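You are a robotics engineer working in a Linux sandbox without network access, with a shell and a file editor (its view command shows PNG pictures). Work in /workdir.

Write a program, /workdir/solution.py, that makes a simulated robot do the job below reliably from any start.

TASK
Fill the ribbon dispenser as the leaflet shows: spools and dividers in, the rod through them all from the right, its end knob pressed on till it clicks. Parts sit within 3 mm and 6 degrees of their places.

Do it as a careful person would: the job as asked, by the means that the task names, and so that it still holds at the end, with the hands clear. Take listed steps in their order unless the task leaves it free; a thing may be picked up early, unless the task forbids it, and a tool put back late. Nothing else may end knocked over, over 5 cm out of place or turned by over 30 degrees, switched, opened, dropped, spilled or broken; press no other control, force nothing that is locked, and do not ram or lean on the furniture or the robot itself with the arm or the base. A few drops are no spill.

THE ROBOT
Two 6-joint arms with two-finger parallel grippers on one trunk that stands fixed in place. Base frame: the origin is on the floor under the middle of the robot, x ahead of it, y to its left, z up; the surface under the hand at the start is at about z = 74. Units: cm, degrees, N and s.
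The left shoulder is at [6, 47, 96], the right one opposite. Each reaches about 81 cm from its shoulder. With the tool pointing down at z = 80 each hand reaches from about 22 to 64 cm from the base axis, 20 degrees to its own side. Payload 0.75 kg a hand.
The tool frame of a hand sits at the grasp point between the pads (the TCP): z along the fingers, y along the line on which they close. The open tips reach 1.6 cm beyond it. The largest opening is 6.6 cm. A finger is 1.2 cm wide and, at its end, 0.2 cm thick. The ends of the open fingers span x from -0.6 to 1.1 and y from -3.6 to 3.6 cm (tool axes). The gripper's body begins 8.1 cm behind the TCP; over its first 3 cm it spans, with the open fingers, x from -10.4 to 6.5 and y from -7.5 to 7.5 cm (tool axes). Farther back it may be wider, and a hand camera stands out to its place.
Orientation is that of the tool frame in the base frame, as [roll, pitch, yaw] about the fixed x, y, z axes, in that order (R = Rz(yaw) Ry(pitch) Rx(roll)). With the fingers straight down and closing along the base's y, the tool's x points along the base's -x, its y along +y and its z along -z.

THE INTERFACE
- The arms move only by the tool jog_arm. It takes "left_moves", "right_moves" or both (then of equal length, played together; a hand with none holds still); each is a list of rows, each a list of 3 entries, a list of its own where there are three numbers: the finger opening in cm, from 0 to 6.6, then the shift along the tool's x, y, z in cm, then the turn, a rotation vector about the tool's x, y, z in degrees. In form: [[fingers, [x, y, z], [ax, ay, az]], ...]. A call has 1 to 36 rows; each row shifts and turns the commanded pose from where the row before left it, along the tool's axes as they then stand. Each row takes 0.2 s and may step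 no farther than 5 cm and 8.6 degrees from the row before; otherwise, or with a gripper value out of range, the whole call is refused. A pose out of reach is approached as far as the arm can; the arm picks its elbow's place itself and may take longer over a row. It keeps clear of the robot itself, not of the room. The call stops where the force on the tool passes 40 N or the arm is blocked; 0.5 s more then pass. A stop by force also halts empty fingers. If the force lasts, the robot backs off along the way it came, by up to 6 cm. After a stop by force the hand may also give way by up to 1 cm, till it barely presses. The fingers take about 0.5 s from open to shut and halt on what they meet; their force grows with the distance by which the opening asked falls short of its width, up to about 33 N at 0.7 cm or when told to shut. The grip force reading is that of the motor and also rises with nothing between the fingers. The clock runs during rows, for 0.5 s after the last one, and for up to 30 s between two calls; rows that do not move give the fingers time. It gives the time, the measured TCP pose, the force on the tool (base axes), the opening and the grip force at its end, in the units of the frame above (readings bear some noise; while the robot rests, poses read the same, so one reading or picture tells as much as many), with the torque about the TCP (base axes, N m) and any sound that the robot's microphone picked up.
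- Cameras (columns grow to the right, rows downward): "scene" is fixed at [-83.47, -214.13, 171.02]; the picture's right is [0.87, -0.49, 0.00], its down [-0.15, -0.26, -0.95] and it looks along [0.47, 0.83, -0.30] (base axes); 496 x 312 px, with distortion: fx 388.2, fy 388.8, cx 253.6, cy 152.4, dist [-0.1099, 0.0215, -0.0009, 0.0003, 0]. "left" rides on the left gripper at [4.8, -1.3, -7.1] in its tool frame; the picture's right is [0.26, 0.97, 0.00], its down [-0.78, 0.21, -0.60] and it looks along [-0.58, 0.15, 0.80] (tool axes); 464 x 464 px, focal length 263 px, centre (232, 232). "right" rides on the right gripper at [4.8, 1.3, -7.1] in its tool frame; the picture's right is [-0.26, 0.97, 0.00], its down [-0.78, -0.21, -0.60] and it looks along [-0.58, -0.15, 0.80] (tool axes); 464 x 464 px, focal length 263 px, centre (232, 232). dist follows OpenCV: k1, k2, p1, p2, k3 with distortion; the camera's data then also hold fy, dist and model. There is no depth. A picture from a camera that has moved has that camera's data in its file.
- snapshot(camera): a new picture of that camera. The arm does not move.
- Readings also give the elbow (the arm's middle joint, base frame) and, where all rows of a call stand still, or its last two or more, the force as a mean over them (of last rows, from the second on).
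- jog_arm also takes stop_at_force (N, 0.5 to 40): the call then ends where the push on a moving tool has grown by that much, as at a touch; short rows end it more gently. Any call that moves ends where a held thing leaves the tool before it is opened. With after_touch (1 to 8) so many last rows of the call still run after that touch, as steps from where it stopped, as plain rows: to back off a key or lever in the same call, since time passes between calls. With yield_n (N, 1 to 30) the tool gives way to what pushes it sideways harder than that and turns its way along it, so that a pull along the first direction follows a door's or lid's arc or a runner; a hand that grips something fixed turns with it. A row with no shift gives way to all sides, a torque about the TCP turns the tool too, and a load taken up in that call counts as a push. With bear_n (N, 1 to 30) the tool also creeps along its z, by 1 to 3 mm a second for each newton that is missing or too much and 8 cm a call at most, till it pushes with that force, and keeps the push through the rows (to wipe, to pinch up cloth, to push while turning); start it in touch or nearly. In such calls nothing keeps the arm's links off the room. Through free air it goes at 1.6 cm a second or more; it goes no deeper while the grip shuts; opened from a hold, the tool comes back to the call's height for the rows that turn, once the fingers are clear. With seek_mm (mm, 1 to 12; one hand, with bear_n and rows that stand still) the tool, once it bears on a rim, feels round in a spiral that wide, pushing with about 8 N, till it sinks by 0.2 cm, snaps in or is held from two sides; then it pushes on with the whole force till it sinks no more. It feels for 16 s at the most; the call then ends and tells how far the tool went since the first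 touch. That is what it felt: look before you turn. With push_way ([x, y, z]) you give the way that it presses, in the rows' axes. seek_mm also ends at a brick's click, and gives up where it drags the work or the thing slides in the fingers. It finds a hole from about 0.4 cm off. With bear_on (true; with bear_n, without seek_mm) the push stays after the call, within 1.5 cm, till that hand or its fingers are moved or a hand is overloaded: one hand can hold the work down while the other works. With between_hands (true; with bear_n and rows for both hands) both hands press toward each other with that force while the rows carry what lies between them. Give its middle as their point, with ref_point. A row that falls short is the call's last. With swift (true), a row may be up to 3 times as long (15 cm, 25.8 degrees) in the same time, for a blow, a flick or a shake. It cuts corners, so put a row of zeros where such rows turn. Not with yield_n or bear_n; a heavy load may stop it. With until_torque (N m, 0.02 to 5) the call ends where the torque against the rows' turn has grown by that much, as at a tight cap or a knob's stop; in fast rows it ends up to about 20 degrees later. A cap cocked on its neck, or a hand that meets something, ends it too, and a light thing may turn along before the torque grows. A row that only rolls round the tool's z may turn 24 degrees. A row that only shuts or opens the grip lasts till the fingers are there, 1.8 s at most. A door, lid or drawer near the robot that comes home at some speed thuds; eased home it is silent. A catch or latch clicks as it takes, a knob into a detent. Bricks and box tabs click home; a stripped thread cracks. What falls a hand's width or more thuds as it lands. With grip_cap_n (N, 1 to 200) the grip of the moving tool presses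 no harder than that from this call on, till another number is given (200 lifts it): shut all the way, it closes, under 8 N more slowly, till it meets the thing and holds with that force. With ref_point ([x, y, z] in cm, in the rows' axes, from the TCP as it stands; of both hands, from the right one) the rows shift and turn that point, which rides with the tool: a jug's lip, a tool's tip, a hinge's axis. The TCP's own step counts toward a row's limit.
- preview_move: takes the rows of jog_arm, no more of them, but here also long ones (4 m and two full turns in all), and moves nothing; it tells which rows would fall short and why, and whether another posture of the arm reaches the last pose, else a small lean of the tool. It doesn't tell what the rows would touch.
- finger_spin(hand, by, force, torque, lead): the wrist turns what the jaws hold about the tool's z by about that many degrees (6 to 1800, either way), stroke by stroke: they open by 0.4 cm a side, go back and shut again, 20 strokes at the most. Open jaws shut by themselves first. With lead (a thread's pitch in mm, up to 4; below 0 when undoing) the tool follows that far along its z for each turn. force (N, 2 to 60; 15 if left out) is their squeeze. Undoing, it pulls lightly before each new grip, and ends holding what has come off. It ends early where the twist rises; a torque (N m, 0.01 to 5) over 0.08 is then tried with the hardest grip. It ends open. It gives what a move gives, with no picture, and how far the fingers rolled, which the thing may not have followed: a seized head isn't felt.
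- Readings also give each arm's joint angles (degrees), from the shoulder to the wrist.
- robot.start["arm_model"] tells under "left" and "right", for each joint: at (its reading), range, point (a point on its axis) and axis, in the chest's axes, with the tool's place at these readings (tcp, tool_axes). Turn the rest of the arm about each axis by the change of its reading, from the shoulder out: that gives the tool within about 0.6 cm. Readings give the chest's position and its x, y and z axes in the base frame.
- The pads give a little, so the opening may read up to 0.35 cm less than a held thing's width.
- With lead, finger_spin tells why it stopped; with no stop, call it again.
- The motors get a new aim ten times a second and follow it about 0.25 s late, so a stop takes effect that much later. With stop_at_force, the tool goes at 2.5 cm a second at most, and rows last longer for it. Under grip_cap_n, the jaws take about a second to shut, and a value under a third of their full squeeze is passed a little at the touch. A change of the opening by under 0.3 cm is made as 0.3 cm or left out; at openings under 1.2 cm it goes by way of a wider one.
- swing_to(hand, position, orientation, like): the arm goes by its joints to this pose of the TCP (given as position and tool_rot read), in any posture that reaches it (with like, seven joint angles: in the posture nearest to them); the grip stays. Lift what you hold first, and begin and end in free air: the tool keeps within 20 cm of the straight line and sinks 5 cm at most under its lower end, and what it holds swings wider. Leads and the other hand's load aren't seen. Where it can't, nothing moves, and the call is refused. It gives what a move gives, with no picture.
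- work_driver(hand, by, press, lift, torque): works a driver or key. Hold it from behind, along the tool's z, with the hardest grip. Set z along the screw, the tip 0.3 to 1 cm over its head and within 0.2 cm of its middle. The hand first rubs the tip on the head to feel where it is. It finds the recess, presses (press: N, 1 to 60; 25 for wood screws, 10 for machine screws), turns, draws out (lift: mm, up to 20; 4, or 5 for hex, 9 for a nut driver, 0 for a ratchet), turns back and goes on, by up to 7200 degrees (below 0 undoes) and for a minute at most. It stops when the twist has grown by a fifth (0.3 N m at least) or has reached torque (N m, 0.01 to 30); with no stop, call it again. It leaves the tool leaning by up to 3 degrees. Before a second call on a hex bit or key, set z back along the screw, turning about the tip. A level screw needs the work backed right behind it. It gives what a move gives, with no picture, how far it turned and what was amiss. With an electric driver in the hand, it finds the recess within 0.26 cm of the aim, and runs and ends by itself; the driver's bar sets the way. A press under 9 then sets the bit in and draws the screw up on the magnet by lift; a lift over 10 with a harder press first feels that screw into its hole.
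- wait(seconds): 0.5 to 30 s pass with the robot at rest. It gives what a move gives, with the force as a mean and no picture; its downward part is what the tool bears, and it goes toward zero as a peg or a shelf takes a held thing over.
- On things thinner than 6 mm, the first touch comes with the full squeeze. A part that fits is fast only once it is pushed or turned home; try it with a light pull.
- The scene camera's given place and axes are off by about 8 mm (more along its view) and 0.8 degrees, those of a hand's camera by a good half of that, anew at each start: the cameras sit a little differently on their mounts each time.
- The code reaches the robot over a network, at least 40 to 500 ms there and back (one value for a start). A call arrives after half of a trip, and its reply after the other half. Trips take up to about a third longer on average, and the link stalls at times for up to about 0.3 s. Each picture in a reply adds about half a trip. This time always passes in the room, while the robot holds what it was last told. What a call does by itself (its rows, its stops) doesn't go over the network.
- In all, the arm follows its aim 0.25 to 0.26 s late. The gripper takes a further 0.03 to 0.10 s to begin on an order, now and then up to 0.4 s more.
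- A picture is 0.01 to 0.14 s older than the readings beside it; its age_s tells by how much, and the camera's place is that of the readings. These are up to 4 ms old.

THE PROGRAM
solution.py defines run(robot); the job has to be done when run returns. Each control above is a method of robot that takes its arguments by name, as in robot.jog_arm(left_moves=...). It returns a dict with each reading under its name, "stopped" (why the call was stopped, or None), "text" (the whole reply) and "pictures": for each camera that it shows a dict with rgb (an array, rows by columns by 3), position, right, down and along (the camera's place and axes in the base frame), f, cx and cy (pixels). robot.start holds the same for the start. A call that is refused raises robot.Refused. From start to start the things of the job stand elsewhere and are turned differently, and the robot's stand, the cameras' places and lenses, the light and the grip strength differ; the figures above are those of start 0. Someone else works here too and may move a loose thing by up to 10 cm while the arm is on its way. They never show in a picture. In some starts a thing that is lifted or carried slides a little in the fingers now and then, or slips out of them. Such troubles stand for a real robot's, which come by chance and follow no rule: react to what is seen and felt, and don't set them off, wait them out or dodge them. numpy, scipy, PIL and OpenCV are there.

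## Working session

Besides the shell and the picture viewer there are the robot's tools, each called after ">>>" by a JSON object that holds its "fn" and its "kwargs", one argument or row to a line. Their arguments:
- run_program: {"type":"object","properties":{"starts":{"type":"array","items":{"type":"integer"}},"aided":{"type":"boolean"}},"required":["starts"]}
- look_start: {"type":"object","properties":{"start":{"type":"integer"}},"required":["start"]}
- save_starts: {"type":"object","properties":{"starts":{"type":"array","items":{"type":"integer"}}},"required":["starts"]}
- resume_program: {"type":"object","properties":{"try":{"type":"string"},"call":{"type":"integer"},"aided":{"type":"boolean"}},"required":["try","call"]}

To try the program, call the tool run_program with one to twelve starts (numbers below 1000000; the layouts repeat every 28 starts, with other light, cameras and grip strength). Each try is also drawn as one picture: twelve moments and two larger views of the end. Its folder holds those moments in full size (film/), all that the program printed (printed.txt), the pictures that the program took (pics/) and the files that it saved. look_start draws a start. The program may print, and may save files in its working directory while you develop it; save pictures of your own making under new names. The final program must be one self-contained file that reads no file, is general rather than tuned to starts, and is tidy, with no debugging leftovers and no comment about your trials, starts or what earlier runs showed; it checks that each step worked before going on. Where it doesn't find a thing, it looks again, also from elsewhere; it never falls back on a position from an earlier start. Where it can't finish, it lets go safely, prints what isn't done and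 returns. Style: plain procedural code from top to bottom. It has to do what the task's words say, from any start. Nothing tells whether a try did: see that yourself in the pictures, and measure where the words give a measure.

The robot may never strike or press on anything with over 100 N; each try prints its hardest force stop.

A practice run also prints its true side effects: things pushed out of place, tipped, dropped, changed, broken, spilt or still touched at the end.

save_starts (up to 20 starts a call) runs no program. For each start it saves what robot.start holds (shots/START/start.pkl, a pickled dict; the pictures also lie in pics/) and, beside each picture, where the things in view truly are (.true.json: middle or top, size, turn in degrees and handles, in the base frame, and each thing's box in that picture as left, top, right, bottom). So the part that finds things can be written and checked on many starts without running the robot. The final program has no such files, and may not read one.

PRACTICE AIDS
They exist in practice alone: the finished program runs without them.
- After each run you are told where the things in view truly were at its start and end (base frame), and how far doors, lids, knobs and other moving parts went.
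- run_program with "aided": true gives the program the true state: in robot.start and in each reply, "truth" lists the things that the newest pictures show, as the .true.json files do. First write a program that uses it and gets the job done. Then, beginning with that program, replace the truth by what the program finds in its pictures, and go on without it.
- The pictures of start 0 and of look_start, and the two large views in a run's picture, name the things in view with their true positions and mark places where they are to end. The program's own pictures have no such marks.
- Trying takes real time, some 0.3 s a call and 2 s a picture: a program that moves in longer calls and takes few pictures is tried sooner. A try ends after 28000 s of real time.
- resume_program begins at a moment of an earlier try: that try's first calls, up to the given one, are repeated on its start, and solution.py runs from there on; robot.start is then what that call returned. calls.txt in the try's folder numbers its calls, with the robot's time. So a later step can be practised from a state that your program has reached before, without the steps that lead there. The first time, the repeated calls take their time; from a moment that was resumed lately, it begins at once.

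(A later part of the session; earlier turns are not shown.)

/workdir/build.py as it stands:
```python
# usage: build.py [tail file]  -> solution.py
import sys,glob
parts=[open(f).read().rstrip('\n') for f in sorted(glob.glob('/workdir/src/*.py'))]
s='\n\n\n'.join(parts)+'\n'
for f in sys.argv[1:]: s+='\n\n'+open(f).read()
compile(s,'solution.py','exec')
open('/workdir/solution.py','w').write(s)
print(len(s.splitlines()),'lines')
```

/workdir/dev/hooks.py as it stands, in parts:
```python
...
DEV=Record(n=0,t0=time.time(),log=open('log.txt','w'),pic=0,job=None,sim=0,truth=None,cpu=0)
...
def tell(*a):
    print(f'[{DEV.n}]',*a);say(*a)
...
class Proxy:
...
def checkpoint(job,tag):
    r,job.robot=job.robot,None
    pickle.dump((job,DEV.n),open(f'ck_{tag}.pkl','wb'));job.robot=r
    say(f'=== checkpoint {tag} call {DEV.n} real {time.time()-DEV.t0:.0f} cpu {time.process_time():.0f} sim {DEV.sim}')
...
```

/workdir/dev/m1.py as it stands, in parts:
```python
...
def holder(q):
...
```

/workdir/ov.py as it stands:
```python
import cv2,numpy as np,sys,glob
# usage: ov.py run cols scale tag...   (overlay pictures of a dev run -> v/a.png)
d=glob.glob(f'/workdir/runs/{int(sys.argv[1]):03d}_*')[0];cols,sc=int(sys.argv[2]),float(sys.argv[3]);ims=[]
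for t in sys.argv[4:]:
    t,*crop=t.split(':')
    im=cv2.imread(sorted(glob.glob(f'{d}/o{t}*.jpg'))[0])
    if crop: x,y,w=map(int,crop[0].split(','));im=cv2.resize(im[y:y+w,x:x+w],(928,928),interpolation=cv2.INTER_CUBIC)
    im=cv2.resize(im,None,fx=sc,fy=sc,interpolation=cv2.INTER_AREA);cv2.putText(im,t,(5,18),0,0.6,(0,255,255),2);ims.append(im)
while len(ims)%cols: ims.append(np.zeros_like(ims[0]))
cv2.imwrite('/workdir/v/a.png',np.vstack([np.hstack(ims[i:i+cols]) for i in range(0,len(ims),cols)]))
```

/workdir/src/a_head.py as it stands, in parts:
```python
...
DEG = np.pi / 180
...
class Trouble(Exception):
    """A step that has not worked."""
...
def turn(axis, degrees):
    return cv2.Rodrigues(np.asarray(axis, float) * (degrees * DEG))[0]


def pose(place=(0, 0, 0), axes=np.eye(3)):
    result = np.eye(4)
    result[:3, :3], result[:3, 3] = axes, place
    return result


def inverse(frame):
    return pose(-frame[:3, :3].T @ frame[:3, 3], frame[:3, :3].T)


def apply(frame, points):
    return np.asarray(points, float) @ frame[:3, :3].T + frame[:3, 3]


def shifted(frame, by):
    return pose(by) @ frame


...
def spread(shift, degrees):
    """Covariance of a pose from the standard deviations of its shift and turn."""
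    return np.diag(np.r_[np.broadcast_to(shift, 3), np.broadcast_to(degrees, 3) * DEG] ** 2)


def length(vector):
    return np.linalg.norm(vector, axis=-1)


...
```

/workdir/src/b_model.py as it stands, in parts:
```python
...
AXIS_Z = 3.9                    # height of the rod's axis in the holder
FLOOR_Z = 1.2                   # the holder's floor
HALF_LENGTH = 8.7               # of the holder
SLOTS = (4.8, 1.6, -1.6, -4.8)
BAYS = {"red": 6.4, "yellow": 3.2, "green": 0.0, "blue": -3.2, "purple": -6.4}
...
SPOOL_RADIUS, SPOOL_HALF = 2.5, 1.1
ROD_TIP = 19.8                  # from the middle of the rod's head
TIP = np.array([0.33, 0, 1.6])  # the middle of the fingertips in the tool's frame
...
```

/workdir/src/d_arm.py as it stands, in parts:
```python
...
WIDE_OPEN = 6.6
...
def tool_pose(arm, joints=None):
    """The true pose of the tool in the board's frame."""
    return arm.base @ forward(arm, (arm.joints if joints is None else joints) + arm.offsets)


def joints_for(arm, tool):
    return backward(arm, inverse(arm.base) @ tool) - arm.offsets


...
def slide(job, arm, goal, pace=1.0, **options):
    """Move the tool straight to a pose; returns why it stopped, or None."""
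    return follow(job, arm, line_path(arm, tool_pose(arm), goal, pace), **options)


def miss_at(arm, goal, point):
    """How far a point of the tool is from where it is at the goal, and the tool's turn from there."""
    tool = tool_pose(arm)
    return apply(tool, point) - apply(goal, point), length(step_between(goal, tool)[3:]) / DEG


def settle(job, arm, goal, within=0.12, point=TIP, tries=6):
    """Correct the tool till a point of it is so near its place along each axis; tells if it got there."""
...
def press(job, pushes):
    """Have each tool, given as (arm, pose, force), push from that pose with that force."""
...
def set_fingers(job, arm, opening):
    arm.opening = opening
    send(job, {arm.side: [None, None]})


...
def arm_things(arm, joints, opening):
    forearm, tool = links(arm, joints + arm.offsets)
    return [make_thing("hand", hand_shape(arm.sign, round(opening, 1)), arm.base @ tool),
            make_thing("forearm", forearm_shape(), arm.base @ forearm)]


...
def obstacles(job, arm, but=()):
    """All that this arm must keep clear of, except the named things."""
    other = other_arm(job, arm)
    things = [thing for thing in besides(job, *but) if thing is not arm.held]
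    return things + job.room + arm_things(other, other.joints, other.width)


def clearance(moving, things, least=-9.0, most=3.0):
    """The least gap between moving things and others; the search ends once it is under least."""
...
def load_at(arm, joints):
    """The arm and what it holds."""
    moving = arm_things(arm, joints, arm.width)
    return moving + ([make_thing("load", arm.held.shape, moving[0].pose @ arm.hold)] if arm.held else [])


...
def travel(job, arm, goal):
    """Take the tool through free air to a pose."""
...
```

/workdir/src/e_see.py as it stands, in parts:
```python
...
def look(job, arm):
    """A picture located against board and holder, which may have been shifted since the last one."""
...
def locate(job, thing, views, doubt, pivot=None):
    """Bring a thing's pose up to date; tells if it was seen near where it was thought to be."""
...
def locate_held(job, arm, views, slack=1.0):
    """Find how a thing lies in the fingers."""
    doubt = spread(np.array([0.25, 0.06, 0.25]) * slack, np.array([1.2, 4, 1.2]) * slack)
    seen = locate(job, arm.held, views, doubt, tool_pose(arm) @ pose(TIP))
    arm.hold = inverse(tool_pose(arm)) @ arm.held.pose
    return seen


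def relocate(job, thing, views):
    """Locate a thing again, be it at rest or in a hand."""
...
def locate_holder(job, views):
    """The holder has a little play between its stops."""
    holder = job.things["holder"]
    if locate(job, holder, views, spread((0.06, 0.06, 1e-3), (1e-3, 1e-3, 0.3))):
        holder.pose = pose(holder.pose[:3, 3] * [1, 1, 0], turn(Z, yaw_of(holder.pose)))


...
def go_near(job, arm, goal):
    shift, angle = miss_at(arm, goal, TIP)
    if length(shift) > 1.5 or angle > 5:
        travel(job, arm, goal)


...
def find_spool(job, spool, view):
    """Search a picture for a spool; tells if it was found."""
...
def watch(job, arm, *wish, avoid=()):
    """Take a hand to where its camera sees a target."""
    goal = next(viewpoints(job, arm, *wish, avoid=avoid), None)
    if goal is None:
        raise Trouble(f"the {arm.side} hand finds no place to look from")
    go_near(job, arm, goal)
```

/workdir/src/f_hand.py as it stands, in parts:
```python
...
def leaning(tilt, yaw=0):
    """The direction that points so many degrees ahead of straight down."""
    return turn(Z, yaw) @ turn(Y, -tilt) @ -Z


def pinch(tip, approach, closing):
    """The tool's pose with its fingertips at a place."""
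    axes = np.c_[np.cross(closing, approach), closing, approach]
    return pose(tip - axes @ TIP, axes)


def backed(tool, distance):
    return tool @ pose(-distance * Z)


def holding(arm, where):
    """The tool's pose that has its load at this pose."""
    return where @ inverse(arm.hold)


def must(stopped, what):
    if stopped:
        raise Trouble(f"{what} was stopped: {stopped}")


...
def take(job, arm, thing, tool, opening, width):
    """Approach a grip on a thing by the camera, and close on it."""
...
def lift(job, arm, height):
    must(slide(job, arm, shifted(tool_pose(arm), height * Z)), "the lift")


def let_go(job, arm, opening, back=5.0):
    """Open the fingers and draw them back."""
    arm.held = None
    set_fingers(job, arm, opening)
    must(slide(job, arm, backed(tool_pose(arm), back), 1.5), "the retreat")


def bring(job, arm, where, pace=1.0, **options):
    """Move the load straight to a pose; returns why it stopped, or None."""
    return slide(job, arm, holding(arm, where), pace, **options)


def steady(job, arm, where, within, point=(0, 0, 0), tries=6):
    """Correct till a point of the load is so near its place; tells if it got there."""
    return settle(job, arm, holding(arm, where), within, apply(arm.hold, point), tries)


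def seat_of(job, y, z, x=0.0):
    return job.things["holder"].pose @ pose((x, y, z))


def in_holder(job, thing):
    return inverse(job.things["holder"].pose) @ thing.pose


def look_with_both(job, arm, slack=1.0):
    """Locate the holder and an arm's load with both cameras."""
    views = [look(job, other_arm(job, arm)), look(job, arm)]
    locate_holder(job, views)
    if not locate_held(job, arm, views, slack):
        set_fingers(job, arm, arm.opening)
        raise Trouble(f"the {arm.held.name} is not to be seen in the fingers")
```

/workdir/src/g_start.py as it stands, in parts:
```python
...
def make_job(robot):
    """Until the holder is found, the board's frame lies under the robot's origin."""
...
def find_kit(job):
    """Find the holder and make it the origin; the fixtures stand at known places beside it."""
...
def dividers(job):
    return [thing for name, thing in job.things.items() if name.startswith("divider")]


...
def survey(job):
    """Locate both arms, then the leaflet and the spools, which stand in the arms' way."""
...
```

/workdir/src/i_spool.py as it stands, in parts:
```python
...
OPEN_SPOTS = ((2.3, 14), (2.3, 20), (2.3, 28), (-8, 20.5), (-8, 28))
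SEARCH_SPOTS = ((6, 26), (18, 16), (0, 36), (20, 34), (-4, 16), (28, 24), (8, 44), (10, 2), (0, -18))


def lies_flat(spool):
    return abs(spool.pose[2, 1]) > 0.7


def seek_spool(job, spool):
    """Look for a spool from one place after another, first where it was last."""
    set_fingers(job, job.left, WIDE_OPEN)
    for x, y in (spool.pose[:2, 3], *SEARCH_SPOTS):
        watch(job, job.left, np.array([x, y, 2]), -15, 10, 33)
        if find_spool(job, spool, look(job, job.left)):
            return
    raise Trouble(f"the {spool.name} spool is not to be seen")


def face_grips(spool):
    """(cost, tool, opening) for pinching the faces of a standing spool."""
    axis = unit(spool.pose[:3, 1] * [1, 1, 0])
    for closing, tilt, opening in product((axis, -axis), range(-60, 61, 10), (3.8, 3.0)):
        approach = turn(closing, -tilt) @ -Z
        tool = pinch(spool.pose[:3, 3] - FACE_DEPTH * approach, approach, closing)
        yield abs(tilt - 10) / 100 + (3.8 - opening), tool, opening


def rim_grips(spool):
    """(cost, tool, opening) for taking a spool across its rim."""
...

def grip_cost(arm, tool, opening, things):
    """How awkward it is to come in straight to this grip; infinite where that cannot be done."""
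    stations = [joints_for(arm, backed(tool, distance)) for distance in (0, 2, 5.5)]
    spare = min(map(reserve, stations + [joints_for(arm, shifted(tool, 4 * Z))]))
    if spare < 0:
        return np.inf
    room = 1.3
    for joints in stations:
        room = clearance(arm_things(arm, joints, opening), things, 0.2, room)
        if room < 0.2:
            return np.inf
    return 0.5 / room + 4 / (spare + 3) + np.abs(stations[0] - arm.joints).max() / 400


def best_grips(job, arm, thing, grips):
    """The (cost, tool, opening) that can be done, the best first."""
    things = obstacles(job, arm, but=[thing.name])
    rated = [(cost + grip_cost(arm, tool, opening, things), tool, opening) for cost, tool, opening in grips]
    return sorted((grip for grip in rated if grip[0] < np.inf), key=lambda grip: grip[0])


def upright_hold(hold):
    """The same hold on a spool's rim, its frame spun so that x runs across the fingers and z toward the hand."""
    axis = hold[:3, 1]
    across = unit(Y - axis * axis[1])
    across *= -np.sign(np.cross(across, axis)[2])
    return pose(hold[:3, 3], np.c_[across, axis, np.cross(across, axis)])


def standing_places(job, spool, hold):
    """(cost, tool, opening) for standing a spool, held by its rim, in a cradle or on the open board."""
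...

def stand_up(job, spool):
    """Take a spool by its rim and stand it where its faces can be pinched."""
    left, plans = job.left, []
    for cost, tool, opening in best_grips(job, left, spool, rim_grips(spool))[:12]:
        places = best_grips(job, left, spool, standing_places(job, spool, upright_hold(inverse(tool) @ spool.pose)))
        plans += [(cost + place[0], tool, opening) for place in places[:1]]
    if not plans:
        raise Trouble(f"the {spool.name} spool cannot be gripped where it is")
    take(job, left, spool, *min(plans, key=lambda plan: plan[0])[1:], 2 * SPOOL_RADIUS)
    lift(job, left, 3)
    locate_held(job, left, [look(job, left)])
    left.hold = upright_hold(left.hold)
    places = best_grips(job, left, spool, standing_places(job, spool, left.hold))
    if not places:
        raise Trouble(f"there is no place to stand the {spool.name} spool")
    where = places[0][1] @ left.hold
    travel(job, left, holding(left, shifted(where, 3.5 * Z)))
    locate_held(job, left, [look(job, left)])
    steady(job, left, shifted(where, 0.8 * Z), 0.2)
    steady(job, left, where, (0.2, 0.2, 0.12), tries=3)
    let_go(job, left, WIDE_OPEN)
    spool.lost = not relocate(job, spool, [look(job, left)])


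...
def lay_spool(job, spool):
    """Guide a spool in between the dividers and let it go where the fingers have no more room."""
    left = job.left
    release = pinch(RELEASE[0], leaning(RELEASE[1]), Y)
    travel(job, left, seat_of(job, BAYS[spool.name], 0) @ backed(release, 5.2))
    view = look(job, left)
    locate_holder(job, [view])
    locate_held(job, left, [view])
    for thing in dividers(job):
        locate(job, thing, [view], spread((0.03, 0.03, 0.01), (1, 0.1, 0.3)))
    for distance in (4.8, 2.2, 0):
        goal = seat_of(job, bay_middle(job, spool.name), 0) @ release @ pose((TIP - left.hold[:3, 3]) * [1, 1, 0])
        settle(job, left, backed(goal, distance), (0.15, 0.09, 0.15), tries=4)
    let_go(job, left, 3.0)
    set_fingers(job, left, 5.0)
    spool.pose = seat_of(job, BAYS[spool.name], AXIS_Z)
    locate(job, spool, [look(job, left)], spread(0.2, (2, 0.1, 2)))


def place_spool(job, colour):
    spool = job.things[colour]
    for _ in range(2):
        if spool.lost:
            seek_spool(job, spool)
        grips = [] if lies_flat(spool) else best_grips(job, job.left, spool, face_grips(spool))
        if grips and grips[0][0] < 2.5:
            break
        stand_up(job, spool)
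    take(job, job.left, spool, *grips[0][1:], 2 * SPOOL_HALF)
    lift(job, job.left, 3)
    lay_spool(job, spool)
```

```bash
cd /workdir && cat > src/h_divider.py <<'E'
# ---------------------------------------------------------------- the dividers

DIVIDER_GRIP = pinch((-0.9, 0, 5.4), leaning(50), Y)
HAND_OVER = pose((-8.5, -2, 5), turn(Z, 90))
ABOUT_FACE = pose(axes=turn(Z, 180))
FAR_CORNER = 3.1 * X


def fetch_divider(job, divider):
    """The right hand takes a divider from the rack and gives it to the left one, which reaches the holder."""
    left, right = job.left, job.right
    if right.held is not divider:
        if divider.lost:
            seek(job, divider)
        go_near(job, left, backed(HAND_OVER @ ABOUT_FACE @ DIVIDER_GRIP, 10))
        take(job, right, divider, divider.pose @ DIVIDER_GRIP, 1.9, 0.4)
        lift(job, right, 3.2)
    travel(job, right, holding(right, HAND_OVER))
    look_with_both(job, right)
    take(job, left, divider, divider.pose @ ABOUT_FACE @ DIVIDER_GRIP, 1.9, 0.4)
    left.hold = left.hold @ ABOUT_FACE
    let_go(job, right, 1.9, 7)


def tipped(job, slot, x, z):
    """A divider tipped ahead in its slot, with its far corner at this place."""
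    return seat_of(job, slot, z, x) @ pose(axes=turn(Y, 8)) @ pose(-FAR_CORNER)


def insert_divider(job, divider, slot):
    """Dip a divider's far corner between the ribs, slide it to the far wall, then level it and set it down."""
    left = job.left
    hover = joints_for(left, holding(left, tipped(job, slot, 2.9, 4.3)))
    set_fingers(job, job.right, WIDE_OPEN)
    watch(job, job.right, seat_of(job, slot, 4)[:3, 3], 70, 30, 24, avoid=load_at(left, hover))
    travel(job, left, tool_pose(left, hover))
    for slack in (1, 0.5):
        look_with_both(job, left, slack)
        steady(job, left, tipped(job, slot, 2.9, 3.6), (0.14, 0.1, 0.2), FAR_CORNER)
    for where in (tipped(job, slot, 2.9, 1.85), tipped(job, slot, 3.27, 1.85),
                  seat_of(job, slot, 1.7, 0.15), seat_of(job, slot, FLOOR_Z + 0.05)):
        bring(job, left, where, 0.5, touching=True)
        if miss_at(left, holding(left, where), apply(left.hold, FAR_CORNER))[0][2] > 0.35:
            break
    look_with_both(job, left)
    if not sits(job, divider, slot, FLOOR_Z, 0.4):
        lift(job, left, 4.5 - divider.pose[2, 3])
        raise Trouble(f"the {divider.name} does not go into its slot")
    let_go(job, left, 1.5)
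    divider.lost = not relocate(job, divider, [look(job, job.right), look(job, left)])


def place_divider(job, divider, slot):
    if job.left.held is not divider:
        fetch_divider(job, divider)
    insert_divider(job, divider, slot)
    if not sits(job, divider, slot, FLOOR_Z, 0.25):
        raise Trouble(f"the {divider.name} does not sit in its slot")
E
python3 - <<'E'
def sub(f,a,b,n=1):
    s=open(f).read();assert a in s,(f,a);open(f,'w').write(s.replace(a,b,n))
sub('src/f_hand.py','''def look_with_both(''','''def sits(job, thing, y, z, within):
    """Whether a thing is so near this place in the holder, and square to it."""
    where = in_holder(job, thing)
    return not thing.lost and length(where[:3, 3] - (0, y, z)) < within and abs(where[1, 1]) > np.cos(4.5 * DEG)


def look_with_both(''')
s=open('src/i_spool.py').read()
a=s.index('def seek_spool');b=s.index('def face_grips')
s=s[:a]+s[b:]
s=s.replace('''SEARCH_SPOTS = ((6, 26), (18, 16), (0, 36), (20, 34), (-4, 16), (28, 24), (8, 44), (10, 2), (0, -18))
''','')
s=s.replace('''def grip_cost(''','''def bay_grips(spool):
    """(cost, tool, opening) for pinching the top of a spool's rim between two dividers."""
    for roll, tilt, side, opening in product((0, 10, 20, 30), range(-10, 11, 5), (1, -1), (WIDE_OPEN, 5.9)):
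        across, _, up = (turn(Y, -roll) @ turn(X, tilt)).T
        yield (roll + abs(tilt)) / 50, pinch(spool.pose[:3, 3] + 0.55 * up, -up, side * across), opening


def grip_cost(''',1)
a=s.index('    spool.pose = seat_of(job, BAYS[spool.name], AXIS_Z)')
s=s[:a]+'''    spool.pose = seat_of(job, BAYS[spool.name], AXIS_Z)
    spool.lost = not locate(job, spool, [look(job, left)], spread(0.2, (2, 0.1, 2)))


def centre_spool(job, spool):
    """Shift a spool that lies in its bay to the middle of it."""
    left = job.left
    grips = best_grips(job, left, spool, bay_grips(spool))
    if not grips:
        raise Trouble(f"the {spool.name} spool cannot be gripped in its bay")
    take(job, left, spool, *grips[0][1:], 2 * SPOOL_RADIUS - 0.2)
    locate_held(job, left, [look(job, left)], 0.4)
    where = in_holder(job, spool)
    where[:3, 3] = 0, BAYS[spool.name], AXIS_Z + 0.05
    steady(job, left, job.things["holder"].pose @ where, (0.2, 0.07, 0.2))
    let_go(job, left, grips[0][2])
    spool.lost = not relocate(job, spool, [look(job, left)])


def fetch_spool(job, spool):
    """Take a spool by its faces; if they cannot be reached, stand it elsewhere first."""
    left = job.left
    for _ in range(3):
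        if spool.lost:
            seek(job, spool)
        grips = [] if left.held or lies_flat(spool) else best_grips(job, left, spool, face_grips(spool))
        if grips and grips[0][0] < 2.5:
            take(job, left, spool, *grips[0][1:], 2 * SPOOL_HALF)
            lift(job, left, 3)
            return
        stand_up(job, spool)
    raise Trouble(f"the faces of the {spool.name} spool cannot be reached")


def place_spool(job, spool):
    left, bay = job.left, BAYS[spool.name]
    if spool.lost:
        seek(job, spool)
    if not sits(job, spool, bay, AXIS_Z, 0.6):
        if left.held is not spool or left.held_width > 3:
            fetch_spool(job, spool)
        lay_spool(job, spool)
    if sits(job, spool, bay, AXIS_Z, 0.6) and abs(in_holder(job, spool)[1, 3] - bay) > 0.2:
        centre_spool(job, spool)
    if not sits(job, spool, bay, AXIS_Z, 0.26):
        raise Trouble(f"the {spool.name} spool does not sit in its bay")
'''
a=s.index('def stand_up');b=s.index('    left.hold = upright_hold(left.hold)')
s=s[:a]+'''def take_by_rim(job, spool):
    """Take a spool by the rim, with a grip that lets it be stood up somewhere."""
    left, plans = job.left, []
    for cost, tool, opening in best_grips(job, left, spool, rim_grips(spool))[:12]:
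        places = best_grips(job, left, spool, standing_places(job, spool, upright_hold(inverse(tool) @ spool.pose)))
        plans += [(cost + place[0], tool, opening) for place in places[:1]]
    if not plans:
        raise Trouble(f"the {spool.name} spool cannot be gripped where it is")
    take(job, left, spool, *min(plans, key=lambda plan: plan[0])[1:], 2 * SPOOL_RADIUS)
    lift(job, left, 3)


def stand_up(job, spool):
    """Stand a spool where its faces can be pinched."""
    left = job.left
    if left.held is not spool:
        take_by_rim(job, spool)
    locate_held(job, left, [look(job, left)])
'''+s[b:]
open('src/i_spool.py','w').write(s)
s=open('src/e_see.py').read()
s+='''

SEARCH_SPOTS = ((6, 26), (18, 16), (0, 36), (20, 34), (-4, 16), (28, 24), (8, 44), (10, 2), (0, -18))


def seek(job, thing):
    """Look for a thing from one place after another, first where it was last."""
    set_fingers(job, job.left, WIDE_OPEN)
    for x, y in (thing.pose[:2, 3], *SEARCH_SPOTS):
        watch(job, job.left, np.array([x, y, 2]), -15, 10, 33)
        view = look(job, job.left)
        if thing.name not in BAYS:
            break
        if find_spool(job, thing, view):
            return
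    raise Trouble(f"the {thing.name} is not to be seen")
'''
open('src/e_see.py','w').write(s)
E
cat > src/j_rod.py <<'E'
# ---------------------------------------------------------------- the rod and its knob

ROD_GRIP = pinch((0, -0.2, -0.4), leaning(40, 90), -X)
KNOB_GRIP = pinch((0, 0.2, -0.35), leaning(40, -90), X)
ROD_HOME = ROD_TIP - 1 - HALF_LENGTH    # where the rod's tip is once its head lies on the holder
KNOB_HOME = 9.8


def rod_at(job, y):
    """The rod on the holder's axis with its tip at this y."""
    return seat_of(job, y - ROD_TIP, AXIS_Z)


def tip_of(job, rod):
    return apply(in_holder(job, rod), ROD_TIP * Y)


def is_threaded(job, rod):
    x, y, z = tip_of(job, rod)
    return not rod.lost and -HALF_LENGTH < y < ROD_HOME + 1 and np.hypot(x, z - AXIS_Z) < 0.8


def fetch_rod(job, rod):
    right = job.right
    if rod.lost:
        seek(job, rod)
    take(job, right, rod, rod.pose @ ROD_GRIP, 3.8, 2.4)
    if not is_threaded(job, rod):
        lift(job, right, 3)


def insert_rod(job, rod):
    """Aim the rod's tip at the hole in the right end, and feed it through; the right hand keeps hold of it."""
    right = job.right
    set_fingers(job, job.left, WIDE_OPEN)
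    watch(job, job.left, np.array([-2, -13, 3]), -45, 35, 26)
    if right.held is not rod:
        fetch_rod(job, rod)
    look_with_both(job, right, 0.5)
    if not is_threaded(job, rod):
        travel(job, right, holding(right, rod_at(job, -HALF_LENGTH - 2)))
        for y in (-HALF_LENGTH - 1.2, -HALF_LENGTH - 0.4):
            look_with_both(job, right, 0.4)
            steady(job, right, rod_at(job, y), (0.1, 0.2, 0.1), ROD_TIP * Y)
    for number, y in enumerate(np.linspace(-HALF_LENGTH + 1.2, ROD_HOME, 12)):
        if tip_of(job, rod)[1] < y:
            bring(job, right, rod_at(job, y), 0.5, stop_at_force=10)
            if number % 4 == 3:
                look_with_both(job, right, 0.4)
        if tip_of(job, rod)[1] < y - 0.5:
            bring(job, right, rod_at(job, tip_of(job, rod)[1] - 1.5), 0.5, touching=True)
            raise Trouble("the rod jams")


def offer_knob(job, knob):
    """Slip the knob onto the rod's tip."""
    left = job.left
    if left.held is not knob:
        if knob.lost:
            seek(job, knob)
        take(job, left, knob, knob.pose @ KNOB_GRIP, 3.8, 2.4)
        lift(job, left, 3)
    travel(job, left, holding(left, seat_of(job, ROD_HOME + 3, AXIS_Z)))
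    for y in (ROD_HOME + 2, ROD_HOME + 1.2):
        view = look(job, left)
        locate_holder(job, [view])
        locate_held(job, left, [view])
        steady(job, left, seat_of(job, y, AXIS_Z), (0.1, 0.15, 0.1), -Y)
    job.clicked = False
    bring(job, left, seat_of(job, ROD_HOME + 0.15, AXIS_Z), 0.3, touching=True)
    if in_holder(job, knob)[1, 3] > ROD_HOME + 0.55:
        bring(job, left, seat_of(job, ROD_HOME + 2.5, AXIS_Z), 0.5, touching=True)
        raise Trouble("the knob does not go onto the rod")


def squeeze(job, left_tool, right_tool):
    """Press the hands together along the rod, harder and harder, till the knob clicks or a hand slips."""
    along = job.things["holder"].pose[:3, 1]
    for force in range(6, 31, 3):
        ahead = miss_at(job.left, left_tool, TIP)[0] @ along
        if job.clicked or ahead < -1.1:
            break
        press(job, [(job.left, shifted(left_tool, ahead * along), -force * (along + 0.08 * Z)),
                    (job.right, right_tool, force * (along - 0.08 * Z))])
    press(job, [(arm, tool_pose(arm), np.zeros(3)) for arm in job.arms.values()])


def press_ends(job):
    """Press knob and rod together with the shut fingertips, which cannot slip on them."""
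    ends = seat_of(job, KNOB_HOME + 1.2, AXIS_Z) @ KNOB_GRIP, rod_at(job, ROD_HOME - 1.2) @ ROD_GRIP
    for arm, end in zip((job.left, job.right), ends):
        set_fingers(job, arm, 0.0)
        go_near(job, arm, shifted(end, 2 * arm.sign * Y))
        look(job, arm)
        settle(job, arm, shifted(end, 0.7 * arm.sign * Y), 0.2)
    squeeze(job, *ends)
    for arm in job.arms.values():
        must(slide(job, arm, shifted(backed(tool_pose(arm), 3), 2 * arm.sign * Y), touching=True), "the retreat")
        set_fingers(job, arm, 4.0)


def is_on_rod(job, knob):
    return job.left.held is not knob and sits(job, knob, KNOB_HOME + 0.2, AXIS_Z, 0.7)


def press_knob(job, knob):
    """The right hand backs the rod while the left one presses the knob on."""
    left, right, rod = job.left, job.right, job.things["rod"]
    if not is_on_rod(job, knob):
        if right.held is not rod:
            insert_rod(job, rod)
        offer_knob(job, knob)
        squeeze(job, holding(left, seat_of(job, KNOB_HOME + 0.2, AXIS_Z)), holding(right, rod_at(job, ROD_HOME)))
        for arm in job.arms.values():
            let_go(job, arm, 4.0)
    if not job.clicked:
        press_ends(job)
    rod.pose, knob.pose = rod_at(job, ROD_HOME), seat_of(job, KNOB_HOME, AXIS_Z)
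    views = [look(job, left), look(job, right)]
    locate_holder(job, views)
    for thing in (rod, knob):
        thing.lost = not relocate(job, thing, views)
    if not job.clicked or not is_on_rod(job, knob):
        raise Trouble("the knob has not clicked on")
E
cat > src/k_run.py <<'E'
# ---------------------------------------------------------------- the job

def back_off(job):
    """Draw empty fingers back from whatever they are near."""
    for arm in job.arms.values():
        hand = arm_things(arm, arm.joints, arm.width)[:1]
        if arm.held is None and clearance(hand, obstacles(job, arm), 1.5) < 1.5:
            slide(job, arm, backed(tool_pose(arm), 5), touching=True)


def attempt(job, step, *arguments):
    """Do a step, going on from where things stand if it fails."""
    for tries_left in range(5, -1, -1):
        try:
            return step(job, *arguments)
        except Trouble as trouble:
            print("Trouble:", trouble)
            if not tries_left:
                raise
            back_off(job)


def park(job, arm):
    travel(job, arm, pinch((-8, 26 * arm.sign, 16), -Z, Y))
E
cat > dev/main.py <<'E'
def attempt(job, step, *arguments):
    for tries_left in range(3, -1, -1):
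        try:
            return step(job, *arguments)
        except Trouble as trouble:
            tell("Trouble:", trouble);checkpoint(job,f't{DEV.n}')
            if not tries_left:
                return 'failed'
            back_off(job)
def run(robot):
    job=make_job(Proxy(robot))
    try:
        find_kit(job);survey(job);checkpoint(job,'survey')
        for n,d in enumerate(dividers(job)):
            attempt(job,place_divider,d,SLOTS[n]);checkpoint(job,f'div{n}')
        park(job,job.right)
        for c in BAYS:
            attempt(job,place_spool,job.things[c]);checkpoint(job,c)
        attempt(job,insert_rod,job.things['rod']);checkpoint(job,'rod')
        attempt(job,press_knob,job.things['knob']);checkpoint(job,'knob')
        tell('clicked',job.clicked,DEV.n,'calls')
    except Exception:
        tell(traceback.format_exc()[-900:])
E
python3 build.py dev/hooks.py dev/main.py
```

```text
1777 lines
```

>>> {"fn": "run_program", "kwargs": {
  "starts": [29,30,32,33]
}}

```text
start 29: the program ran to its end; ended at 737 s after 413 calls; force stops 0; side effects: none; picture: runs/018_start29/film.png
truly, at the start (base frame, cm): red satin spool middle [58.7, 28.4, 76.5], turned 4.0 degrees; yellow satin spool middle [38.4, 39.3, 77.4], turned -119.0 degrees; green satin spool middle [52.9, 17.1, 77.4], turned 149.0 degrees; blue satin spool middle [56.0, 43.4, 75.1], turned 139.0 degrees; purple satin spool middle [45.1, 31.1, 77.4], turned -107.0 degrees; spool divider middle [50.5, -11.2, 78.8], turned -90.0 degrees; spool divider middle [50.5, -15.7, 78.8], turned -90.0 degrees; spool divider middle [50.5, -20.2, 78.8], turned -90.0 degrees; spool divider middle [50.5, -24.7, 78.8], turned -90.0 degrees; spool rod middle [32.6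, -17.8, 76.9], turned -180.0 degrees; end knob middle [34.7, 19.3, 76.3], turned -90.0 degrees; ribbon holder middle [41.7, 3.8, 78.1], turned -90.0 degrees; ribbon dispenser board middle [41.7, 3.8, 75.5], turned -90.0 degrees; leaflet middle [73.5, 1.5, 87.3], turned -94.0 degrees
truly, at the end (base frame, cm): red satin spool middle [41.8, 10.1, 78.8], turned -90.0 degrees; purple satin spool middle [41.8, -2.4, 78.8], turned -90.0 degrees; spool divider middle [41.8, 8.7, 80.0], turned 90.0 degrees; spool divider middle [41.8, 5.5, 80.0], turned 90.0 degrees; spool divider middle [41.8, 2.3, 80.0], turned 90.0 degrees; spool divider middle [41.8, -0.8, 80.0], turned 90.0 degrees; spool rod middle [41.8, 3.6, 78.7], turned 180.0 degrees; end knob middle [41.8, 13.7, 78.7], turned 0.0 degrees; ribbon holder middle [41.8, 3.9, 78.1], turned -90.0 degrees; ribbon dispenser board middle [41.7, 3.8, 75.5], turned -90.0 degrees; leaflet middle [73.5, 1.5, 87.3], turned -94.0 degrees
[240] Trouble: the yellow is not where it was
[244] Trouble: the yellow spool cannot be gripped where it is
[244] Trouble: the yellow spool cannot be gripped where it is
[244] Trouble: the yellow spool cannot be gripped where it is
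[413] clicked True 413 calls

start 30: the program ran to its end; ended at 793 s after 404 calls; force stops 0; side effects: ribbon divider is still touched; picture: runs/018_start30/film.png
truly, at the start (base frame, cm): red satin spool middle [65.4, 33.0, 75.1], turned -35.0 degrees; yellow satin spool middle [45.2, 43.9, 77.4], turned 69.0 degrees; green satin spool middle [64.6, 21.3, 76.5], turned 57.0 degrees; blue satin spool middle [64.1, 41.5, 75.1], turned -175.0 degrees; purple satin spool middle [49.9, 27.9, 77.4], turned -174.0 degrees; spool divider middle [55.5, -6.2, 78.8], turned -90.0 degrees; spool divider middle [55.5, -10.7, 78.8], turned -90.0 degrees; spool divider middle [55.5, -15.2, 78.8], turned -90.0 degrees; spool divider middle [55.5, -19.7, 78.8], turned -90.0 degrees; spool rod middle [37.6, -12.8, 76.9], turned -180.0 degrees; end knob middle [39.7, 24.3, 76.3], turned -90.0 degrees; ribbon holder middle [46.7, 8.8, 78.1], turned -90.0 degrees; ribbon dispenser board middle [46.7, 8.8, 75.5], turned -90.0 degrees
truly, at the end (base frame, cm): red satin spool middle [46.6, 15.1, 78.8], turned -90.0 degrees; purple satin spool middle [46.6, 2.5, 78.8], turned 90.0 degrees; spool divider middle [46.6, 13.7, 80.0], turned 90.0 degrees; spool divider middle [46.6, 10.5, 80.0], turned 90.0 degrees; spool divider middle [46.6, 4.1, 80.0], turned 90.0 degrees; spool rod middle [46.6, 8.6, 78.7], turned 180.0 degrees; end knob middle [46.6, 18.7, 78.7], turned 0.0 degrees; ribbon holder middle [46.6, 8.9, 78.1], turned -90.0 degrees; ribbon dispenser board middle [46.7, 8.8, 75.5], turned -90.0 degrees; leaflet middle [79.5, 8.5, 87.3], turned -89.0 degrees
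[132] Trouble: the divider 3 slipped out of the left hand
[135] Trouble: the divider 3 is not to be seen
[137] Trouble: the divider 3 is not to be seen
[139] Trouble: the divider 3 is not to be seen
[269] Trouble: the green spool does not sit in its bay
[269] Trouble: the green spool cannot be gripped where it is
[269] Trouble: the green spool cannot be gripped where it is
[269] Trouble: the green spool cannot be gripped where it is
[370] Trouble: the rod jams
[404] clicked True 404 calls

start 32: the program ran to its end; ended at 1001 s after 463 calls; force stops 0; side effects: none; picture: runs/018_start32/film.png
truly, at the start (base frame, cm): red satin spool middle [71.0, 27.0, 76.5], turned 74.0 degrees; yellow satin spool middle [38.7, 40.8, 77.6], turned -90.0 degrees; green satin spool middle [53.3, 17.7, 77.4], turned 72.0 degrees; blue satin spool middle [49.3, 35.7, 77.4], turned -91.0 degrees; purple satin spool middle [43.6, 30.3, 77.4], turned -161.0 degrees; spool divider middle [50.5, -6.2, 78.8], turned -90.0 degrees; spool divider middle [50.5, -10.7, 78.8], turned -90.0 degrees; spool divider middle [50.5, -15.2, 78.8], turned -90.0 degrees; spool divider middle [50.5, -19.7, 78.8], turned -90.0 degrees; spool rod middle [32.6, -12.8, 76.9], turned -180.0 degrees; end knob middle [34.7, 24.3, 76.3], turned -90.0 degrees; ribbon holder middle [41.7, 8.8, 78.1], turned -90.0 degrees; ribbon dispenser board middle [41.7, 8.8, 75.5], turned -90.0 degrees; leaflet middle [76.4, 7.1, 87.3], turned -109.0 degrees
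truly, at the end (base frame, cm): red satin spool middle [41.9, 15.3, 78.8], turned 90.0 degrees; yellow satin spool middle [41.9, 12.3, 78.8], turned -90.0 degrees; green satin spool middle [41.9, 9.2, 78.8], turned 90.0 degrees; blue satin spool middle [41.9, 5.8, 78.8], turned -90.0 degrees; purple satin spool middle [41.9, 2.7, 78.8], turned -90.0 degrees; spool divider middle [41.9, 13.8, 80.0], turned 90.0 degrees; spool divider middle [41.9, 10.6, 80.0], turned 90.0 degrees; spool divider middle [41.9, 7.4, 80.0], turned 90.0 degrees; spool divider middle [41.9, 4.2, 80.0], turned -90.0 degrees; spool rod middle [41.9, 8.7, 78.7], turned -180.0 degrees; end knob middle [41.9, 18.8, 78.7], turned 0.0 degrees; ribbon holder middle [41.9, 9.0, 78.1], turned -90.0 degrees; ribbon dispenser board middle [41.8, 8.9, 75.5], turned -90.0 degrees; leaflet middle [76.4, 7.1, 87.3], turned -109.0 degrees
[191] Trouble: the divider 4 does not sit in its slot
[239] Trouble: the red is not where it was
[356] Trouble: the purple slipped out of the left hand
[463] clicked True 463 calls

start 33: the program ran to its end; ended at 739 s after 396 calls; force stops 0; side effects: none; picture: runs/018_start33/film.png
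truly, at the start (base frame, cm): red satin spool middle [55.3, 29.3, 77.3], turned 103.0 degrees; yellow satin spool middle [37.1, 32.9, 77.4], turned 100.0 degrees; green satin spool middle [62.3, 10.4, 76.5], turned 91.0 degrees; blue satin spool middle [59.1, 32.4, 75.1], turned -67.0 degrees; purple satin spool middle [42.9, 25.7, 77.4], turned 121.0 degrees; spool divider middle [50.5, -11.2, 78.8], turned -90.0 degrees; spool divider middle [50.5, -15.7, 78.8], turned -90.0 degrees; spool divider middle [50.5, -20.2, 78.8], turned -90.0 degrees; spool divider middle [50.5, -24.7, 78.8], turned -90.0 degrees; spool rod middle [32.6, -17.8, 76.9], turned -180.0 degrees; end knob middle [34.7, 19.3, 76.3], turned -72.0 degrees; ribbon holder middle [41.7, 3.8, 78.1], turned -90.0 degrees; ribbon dispenser board middle [41.7, 3.8, 75.5], turned -90.0 degrees; leaflet middle [73.6, -1.1, 87.3], turned -91.0 degrees
truly, at the end (base frame, cm): red satin spool middle [41.8, 10.4, 78.8], turned 90.0 degrees; purple satin spool middle [41.8, -2.5, 78.8], turned 90.0 degrees; spool divider middle [41.9, 8.8, 80.0], turned 90.0 degrees; spool divider middle [41.9, 5.7, 80.0], turned 90.0 degrees; spool divider middle [41.9, 2.5, 80.0], turned 90.0 degrees; spool divider middle [41.9, -0.8, 80.0], turned 90.0 degrees; spool rod middle [41.9, 3.7, 78.7], turned 180.0 degrees; end knob middle [41.9, 13.8, 78.7], turned 0.0 degrees; ribbon holder middle [41.8, 4.0, 78.1], turned -90.0 degrees; ribbon dispenser board middle [41.8, 3.9, 75.5], turned -90.0 degrees; leaflet middle [73.6, -1.1, 87.3], turned -91.0 degrees
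[267] Trouble: the blue is not where it was
[396] clicked True 396 calls
```

```bash
cd /workdir; cat > lg.sh <<'E'
#!/bin/bash
# lg.sh run[_startS] from to  [pattern-to-drop]: compact log between call numbers
r=${1%%_*}; s=""; [[ $1 == *_* ]] && s=${1##*_}
awk -v a=$2 -v b=$3 '{n=substr($1,2)+0; if($1 ~ /^\[[0-9]+\]$/) cur=n; if(cur>=a && cur<=b) print}' /workdir/runs/$(printf %03d $r)_start${s:-*}/log.txt | grep -vE "${4:-^NONE}" | sed -E 's/  +/ /g; s/\[ /[/g; s/ \]/]/g; s/ off \[[^]]*\]//; s/jog_arm //' | cut -c1-${W:-190}
E
sed -i "s|^d=glob.glob(f'/workdir/runs/{int(sys.argv\[1\]):03d}_\*')\[0\]|r,*s=sys.argv[1].split('_');d=glob.glob(f'/workdir/runs/{int(r):03d}_start{s[0] if s else \"*\"}')[0]|" ov.py; grep -h "heard\|checkpoint knob" runs/018_*/log.txt | cut -c1-250; ./lg.sh 18_29 232 246 "locate holder"; echo; ./lg.sh 18_30 125 135 "locate holder"; echo;  ./lg.sh 18_30 258 270 "locate holder"
```

```text
[406]     jog_arm left 5 rows w2.28 gf33.1 F[-0.6, 15.7, -0.4] right 5 rows w2.24 gf32.7 F[-0.7, -16.1, -0.4]   ['heard: snap', 'heard']
[413] === checkpoint knob call 413 real 469 cpu 112 sim 736.2
[133]     jog_arm left 2 rows w6.59 gf0.0 F[-2.6, 2.0, -1.2]   ['heard: thud', 'heard']
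[397]     jog_arm left 5 rows w2.26 gf32.5 F[-1.4, 18.6, -3.2] right 5 rows w2.22 gf32.9 F[0.3, -20.0, -0.4]   ['heard: snap', 'heard']
[404] === checkpoint knob call 404 real 546 cpu 110 sim 791.5
[356]     jog_arm left 34 rows w0.0 gf24.5 F[0.5, -0.5, 1.3]  stopped in row 14 (left hand): the held thing left the tool; the commanded pose is now the measured one ['heard: thud', 'stopped in row 14 (left hand): the held thing left the tool; the co
[456]     jog_arm left 5 rows w2.29 gf33.3 F[-0.3, 19.2, -0.6] right 5 rows w2.23 gf33.3 F[-1.0, -18.4, 0.1]   ['heard: snap', 'heard']
[463] === checkpoint knob call 463 real 580 cpu 127 sim 999.4
[389]     jog_arm left 5 rows w2.31 gf22.2 F[-1.9, 16.8, -0.4] right 5 rows w2.24 gf22.5 F[-1.3, -17.1, -0.8]   ['heard: snap', 'heard']
[396] === checkpoint knob call 396 real 482 cpu 116 sim 737.7
[232] left 7 rows w3.04 gf0.0 F[2.2, -4.3, -2.4] 
[232] move left miss [-0.11 -0.02 -0.23] 0.5 tip [-6.87 3.17 9.4]
[233] left 2 rows w5.02 gf0.0 F[0.7, -4.2, -2.8] 
[234] look 234l share 0.69 sup 424 step [0. 0.01 0.02] [-0.01 -0.01 0.07] tool [-8.03 3.22 10.64] r[179.5 54.8 179.4]
[234] locate yellow True share 0.67 sup 93 step [-0.13 0.27 -0.04] [-0.28 0. 0.09] -> [-0.07 3.54 3.86] r[-0.3 0. 0.]
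[235] left 2 rows w6.6 gf0.0 F[1.3, -3.0, -1.9] 
[236] left 34 rows w6.6 gf0.2 F[1.1, -1.1, 2.1] 
[236] move left miss [-0.08 -0.32 0.13] 0.5 tip [-0.15 2.17 9.94]
[237] look 237l share 0.76 sup 404 step [0.06 0.12 0.06] [-0.16 -0.04 -0.02] tool [-0.13 2.21 11.63] r[-180. 9.4 -90.]
[237] locate yellow True share 0.50 sup 28 step [0.14 0.05 0.01] [-0.08 0.17 -0.6] -> [0.05 3.59 3.86] r[-0.3 0. -0.6]
[238] left 7 rows w6.6 gf0.1 F[-0.6, -2.1, 1.1] 
[238] move left miss [-0.06 -0.25 0.07] 0.6 tip [-0.02 2.84 6.84]
[239] look 239l share 0.77 sup 324 step [0.05 0.06 0.06] [-0.06 -0.02 -0.06] tool [-0.02 2.87 8.48] r[180. 9.6 -91.2]
[239] locate yellow False share 0.46 sup 16 step [0.04 0.03 -0.] [-0.08 0.05 1.36] -> [0.05 3.59 3.86] r[-0.3 0. -0.6]
[240] left 6 rows w6.6 gf0.0 F[1.0, 0.3, -1.4] 
[240] move left miss [0.01 -0.07 -0.32] 0.3 tip [-0.06 2.42 9.5]
[240] Trouble: the yellow is not where it was
[240] === checkpoint t240 call 240 real 257 cpu 62 sim 432.3
[241] left 8 rows w6.6 gf0.1 F[-7.3, 7.6, -2.2] 
[241] move left miss [-0.06 -0.13 0.13] 0.2 tip [-0.12 1.42 14.55]
[242] left 2 rows w6.6 gf0.2 F[-6.1, 8.1, -1.6] 
[243] left 22 rows w6.6 gf0.1 F[3.0, -4.8, 0.5] 
[243] move left miss [-0.23 0.05 -0.04] 0.2 tip [-10.35 4.37 22.84]
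[244] look 244l share 0.72 sup 641 step [-0.08 0.03 0.02] [-0.08 -0.19 -0.1] tool [-10.33 4.35 24.47] r[180. 10.1 165.1]
[244] find_spool yellow True [0.9 3.46 2.57] r[-0.1 0. -2.]
[244] Trouble: the yellow spool cannot be gripped where it is
[244] === checkpoint t244 call 244 real 261 cpu 63 sim 440.5
[244] Trouble: the yellow spool cannot be gripped where it is
[244] === checkpoint t244 call 244 real 261 cpu 64 sim 440.5
[244] Trouble: the yellow spool cannot be gripped where it is
[244] === checkpoint t244 call 244 real 261 cpu 64 sim 440.5
[244] === checkpoint yellow call 244 real 261 cpu 64 sim 440.5
[245] left 2 rows w3.8 gf0.1 F[3.2, -3.0, -0.6] 
[246] left 17 rows w3.8 gf0.1 F[-6.3, 5.4, 0.2] 
[246] move left miss [0.11 0.04 0.17] 0.6 tip [10.67 12.33 9.64]

[125] left 6 rows w1.91 gf0.1 F[-2.7, 2.9, 1.7] 
[125] move left miss [0.05 0.08 -0.02] 0.2 tip [-8.6 -1.01 10.16]
[126] left 2 rows w0.31 gf32.7 F[-4.1, 2.9, 1.2] 
[127] right 2 rows w1.91 gf0.1 F[0.0, -0.7, 2.0] 
[128] right 8 rows w1.91 gf0.1 F[3.7, 3.7, -1.1] 
[128] move right miss [0.02 0.08 0.23] 0.2 tip [-8.53 -8.05 14.95]
[129] right 2 rows w6.59 gf0.0 F[2.8, 3.6, -1.8] 
[130] right 7 rows w6.59 gf0.1 F[-3.0, -1.9, 0.7] 
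[130] move right miss [-0.1 -0.04 0.1] 0.2 tip [-2.55 -15.25 13.84]
[131] left 34 rows w0.31 gf32.6 F[-3.3, 5.4, -0.8] 
[132] left 10 rows w0.0 gf25.1 F[-0.3, -0.6, 1.2] stopped in row 7 (left hand): the held thing left the tool; the commanded pose is now the measured one ['stopped in row 7 (left hand): the h
[132] Trouble: the divider 3 slipped out of the left hand
[132] === checkpoint t132 call 132 real 151 cpu 33 sim 255.7
[133] left 2 rows w6.59 gf0.0 F[-2.6, 2.0, -1.2] ['heard: thud', 'heard']
[134] left 13 rows w6.59 gf0.0 F[-0.2, 0.2, -3.6] 
[134] move left miss [-0.09 0.03 -0.02] 0.5 tip [-9.64 -1.17 22.67]
[135] look 135l share 0.80 sup 802 step [-0.04 0.03 0.04] [-0.08 -0.04 -0.11] tool [-9.59 -1.21 24.35] r[-179.8 10.2 164.6]
[135] Trouble: the divider 3 is not to be seen
[135] === checkpoint t135 call 135 real 154 cpu 34 sim 260.6

[258] left 2 rows w2.11 gf32.8 F[0.2, -0.2, 0.6] 
[259] left 6 rows w2.11 gf32.9 F[-0.6, 0.7, -1.7] 
[259] move left miss [-0.18 0.05 -0.55] 0.7 tip [17.56 12.78 6.09] load [17.77 12.7 4.45] r[-1.6 -0.7 147.6]
[260] left 28 rows w2.11 gf32.6 F[-0.2, -0.4, 2.7] 
[260] move left miss [-0.03 -0.04 0.45] 1.4 tip [-7.1 -0.03 9.98] load [-5.96 -0.06 8.78] r[0.5 34.9 179.]
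[261] look 261l share 0.76 sup 507 step [-0.03 -0.01 -0.05] [0.09 -0.13 -0.13] tool [-8.25 0.07 11.19] r[-179.2 55.5 179.5]
[261] locate green True share 0.64 sup 76 step [0.11 -0.02 0.13] [0.2 0.63 -0.4] -> [-5.94 -0.03 8.63] r[1.1 34.2 179.5]
[261] locate divider 1 True share 0.76 sup 64 step [-0.01 0.01 -0.] [-0.53 -0. -0.06] -> [-0.08 4.77 1.32] r[-0.4 0.3 -0.3]
[261] locate divider 2 True share 0.67 sup 20 step [0. -0. -0.] [0.1 0. 0.03] -> [0.05 1.64 1.26] r[0. -0. -0.1]
[261] locate divider 3 False share 0.00 sup 0 step [0. 0. 0.] [0. 0. 0.] -> [0.49 -1.96 7.11] r[0.4 7.3 0.4]
[261] locate divider 4 True share 0.76 sup 111 step [-0. -0. -0.] [0.19 -0. 0.11] -> [-0. -4.81 1.3] r[-0.2 -0.6 -0.3]
[262] left 2 rows w2.11 gf32.5 F[-1.9, 5.3, 0.1] 
[262] move left miss [0.04 0.22 0.] 0.4 tip [-6.44 0.06 9.69] load [-5.29 0.03 8.29] r[0.7 33.4 -179.4]
[263] left 2 rows w2.11 gf33.1 F[-1.7, 4.9, 0.6] 
[263] move left miss [0.04 -0.03 0.08] 0.3 tip [-6.45 -0.19 9.77] load [-5.28 -0.22 8.38] r[0.7 34. -179.3]
[264] left 9 rows w2.11 gf32.6 F[-1.7, 5.0, 1.0] 
[264] move left miss [0.01 0.02 -0.03] 0.2 tip [-4.34 -0.14 8.16] load [-3.17 -0.17 6.77] r[0.6 33.9 -179.5]
[265] left 8 rows w2.11 gf32.7 F[-2.2, 4.3, 2.8] 
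[265] move left miss [-0.03 -0.07 0.03] 0.4 tip [-2.59 -0.22 6.97] load [-1.42 -0.26 5.58] r[0.5 33.8 -180.]
[266] left 2 rows w3.0 gf0.0 F[1.1, -0.9, 0.6] 
[267] left 7 rows w3.0 gf0.1 F[1.2, -3.9, -2.4] 
[267] move left miss [0.06 0.1 -0.03] 0.2 tip [-6.59 -0.1 9.84]
[268] left 2 rows w4.99 gf0.0 F[-0.5, -1.3, -1.2] 
[269] look 269l share 0.74 sup 472 step [-0.01 -0.02 -0.02] [0.08 -0.07 -0.07] tool [-7.73 -0.27 11.09] r[-179.3 55.3 -179.7]
[269] locate green True share 0.75 sup 123 step [-0.17 -0.63 -0.02] [0.3 0. 1.53] -> [-0.14 -0.63 3.88] r[0.3 -0. 1.6]
[269] Trouble: the green spool does not sit in its bay
[269] === checkpoint t269 call 269 real 339 cpu 69 sim 535.3
[269] Trouble: the green spool cannot be gripped where it is
[269] === checkpoint t269 call 269 real 340 cpu 69 sim 535.3
[269] Trouble: the green spool cannot be gripped where it is
[269] === checkpoint t269 call 269 real 340 cpu 69 sim 535.3
[269] Trouble: the green spool cannot be gripped where it is
[269] === checkpoint t269 call 269 real 340 cpu 69 sim 535.3
[269] === checkpoint green call 269 real 340 cpu 69 sim 535.3
[270] left 2 rows w6.59 gf0.1 F[-0.5, 0.9, -0.4] 
```

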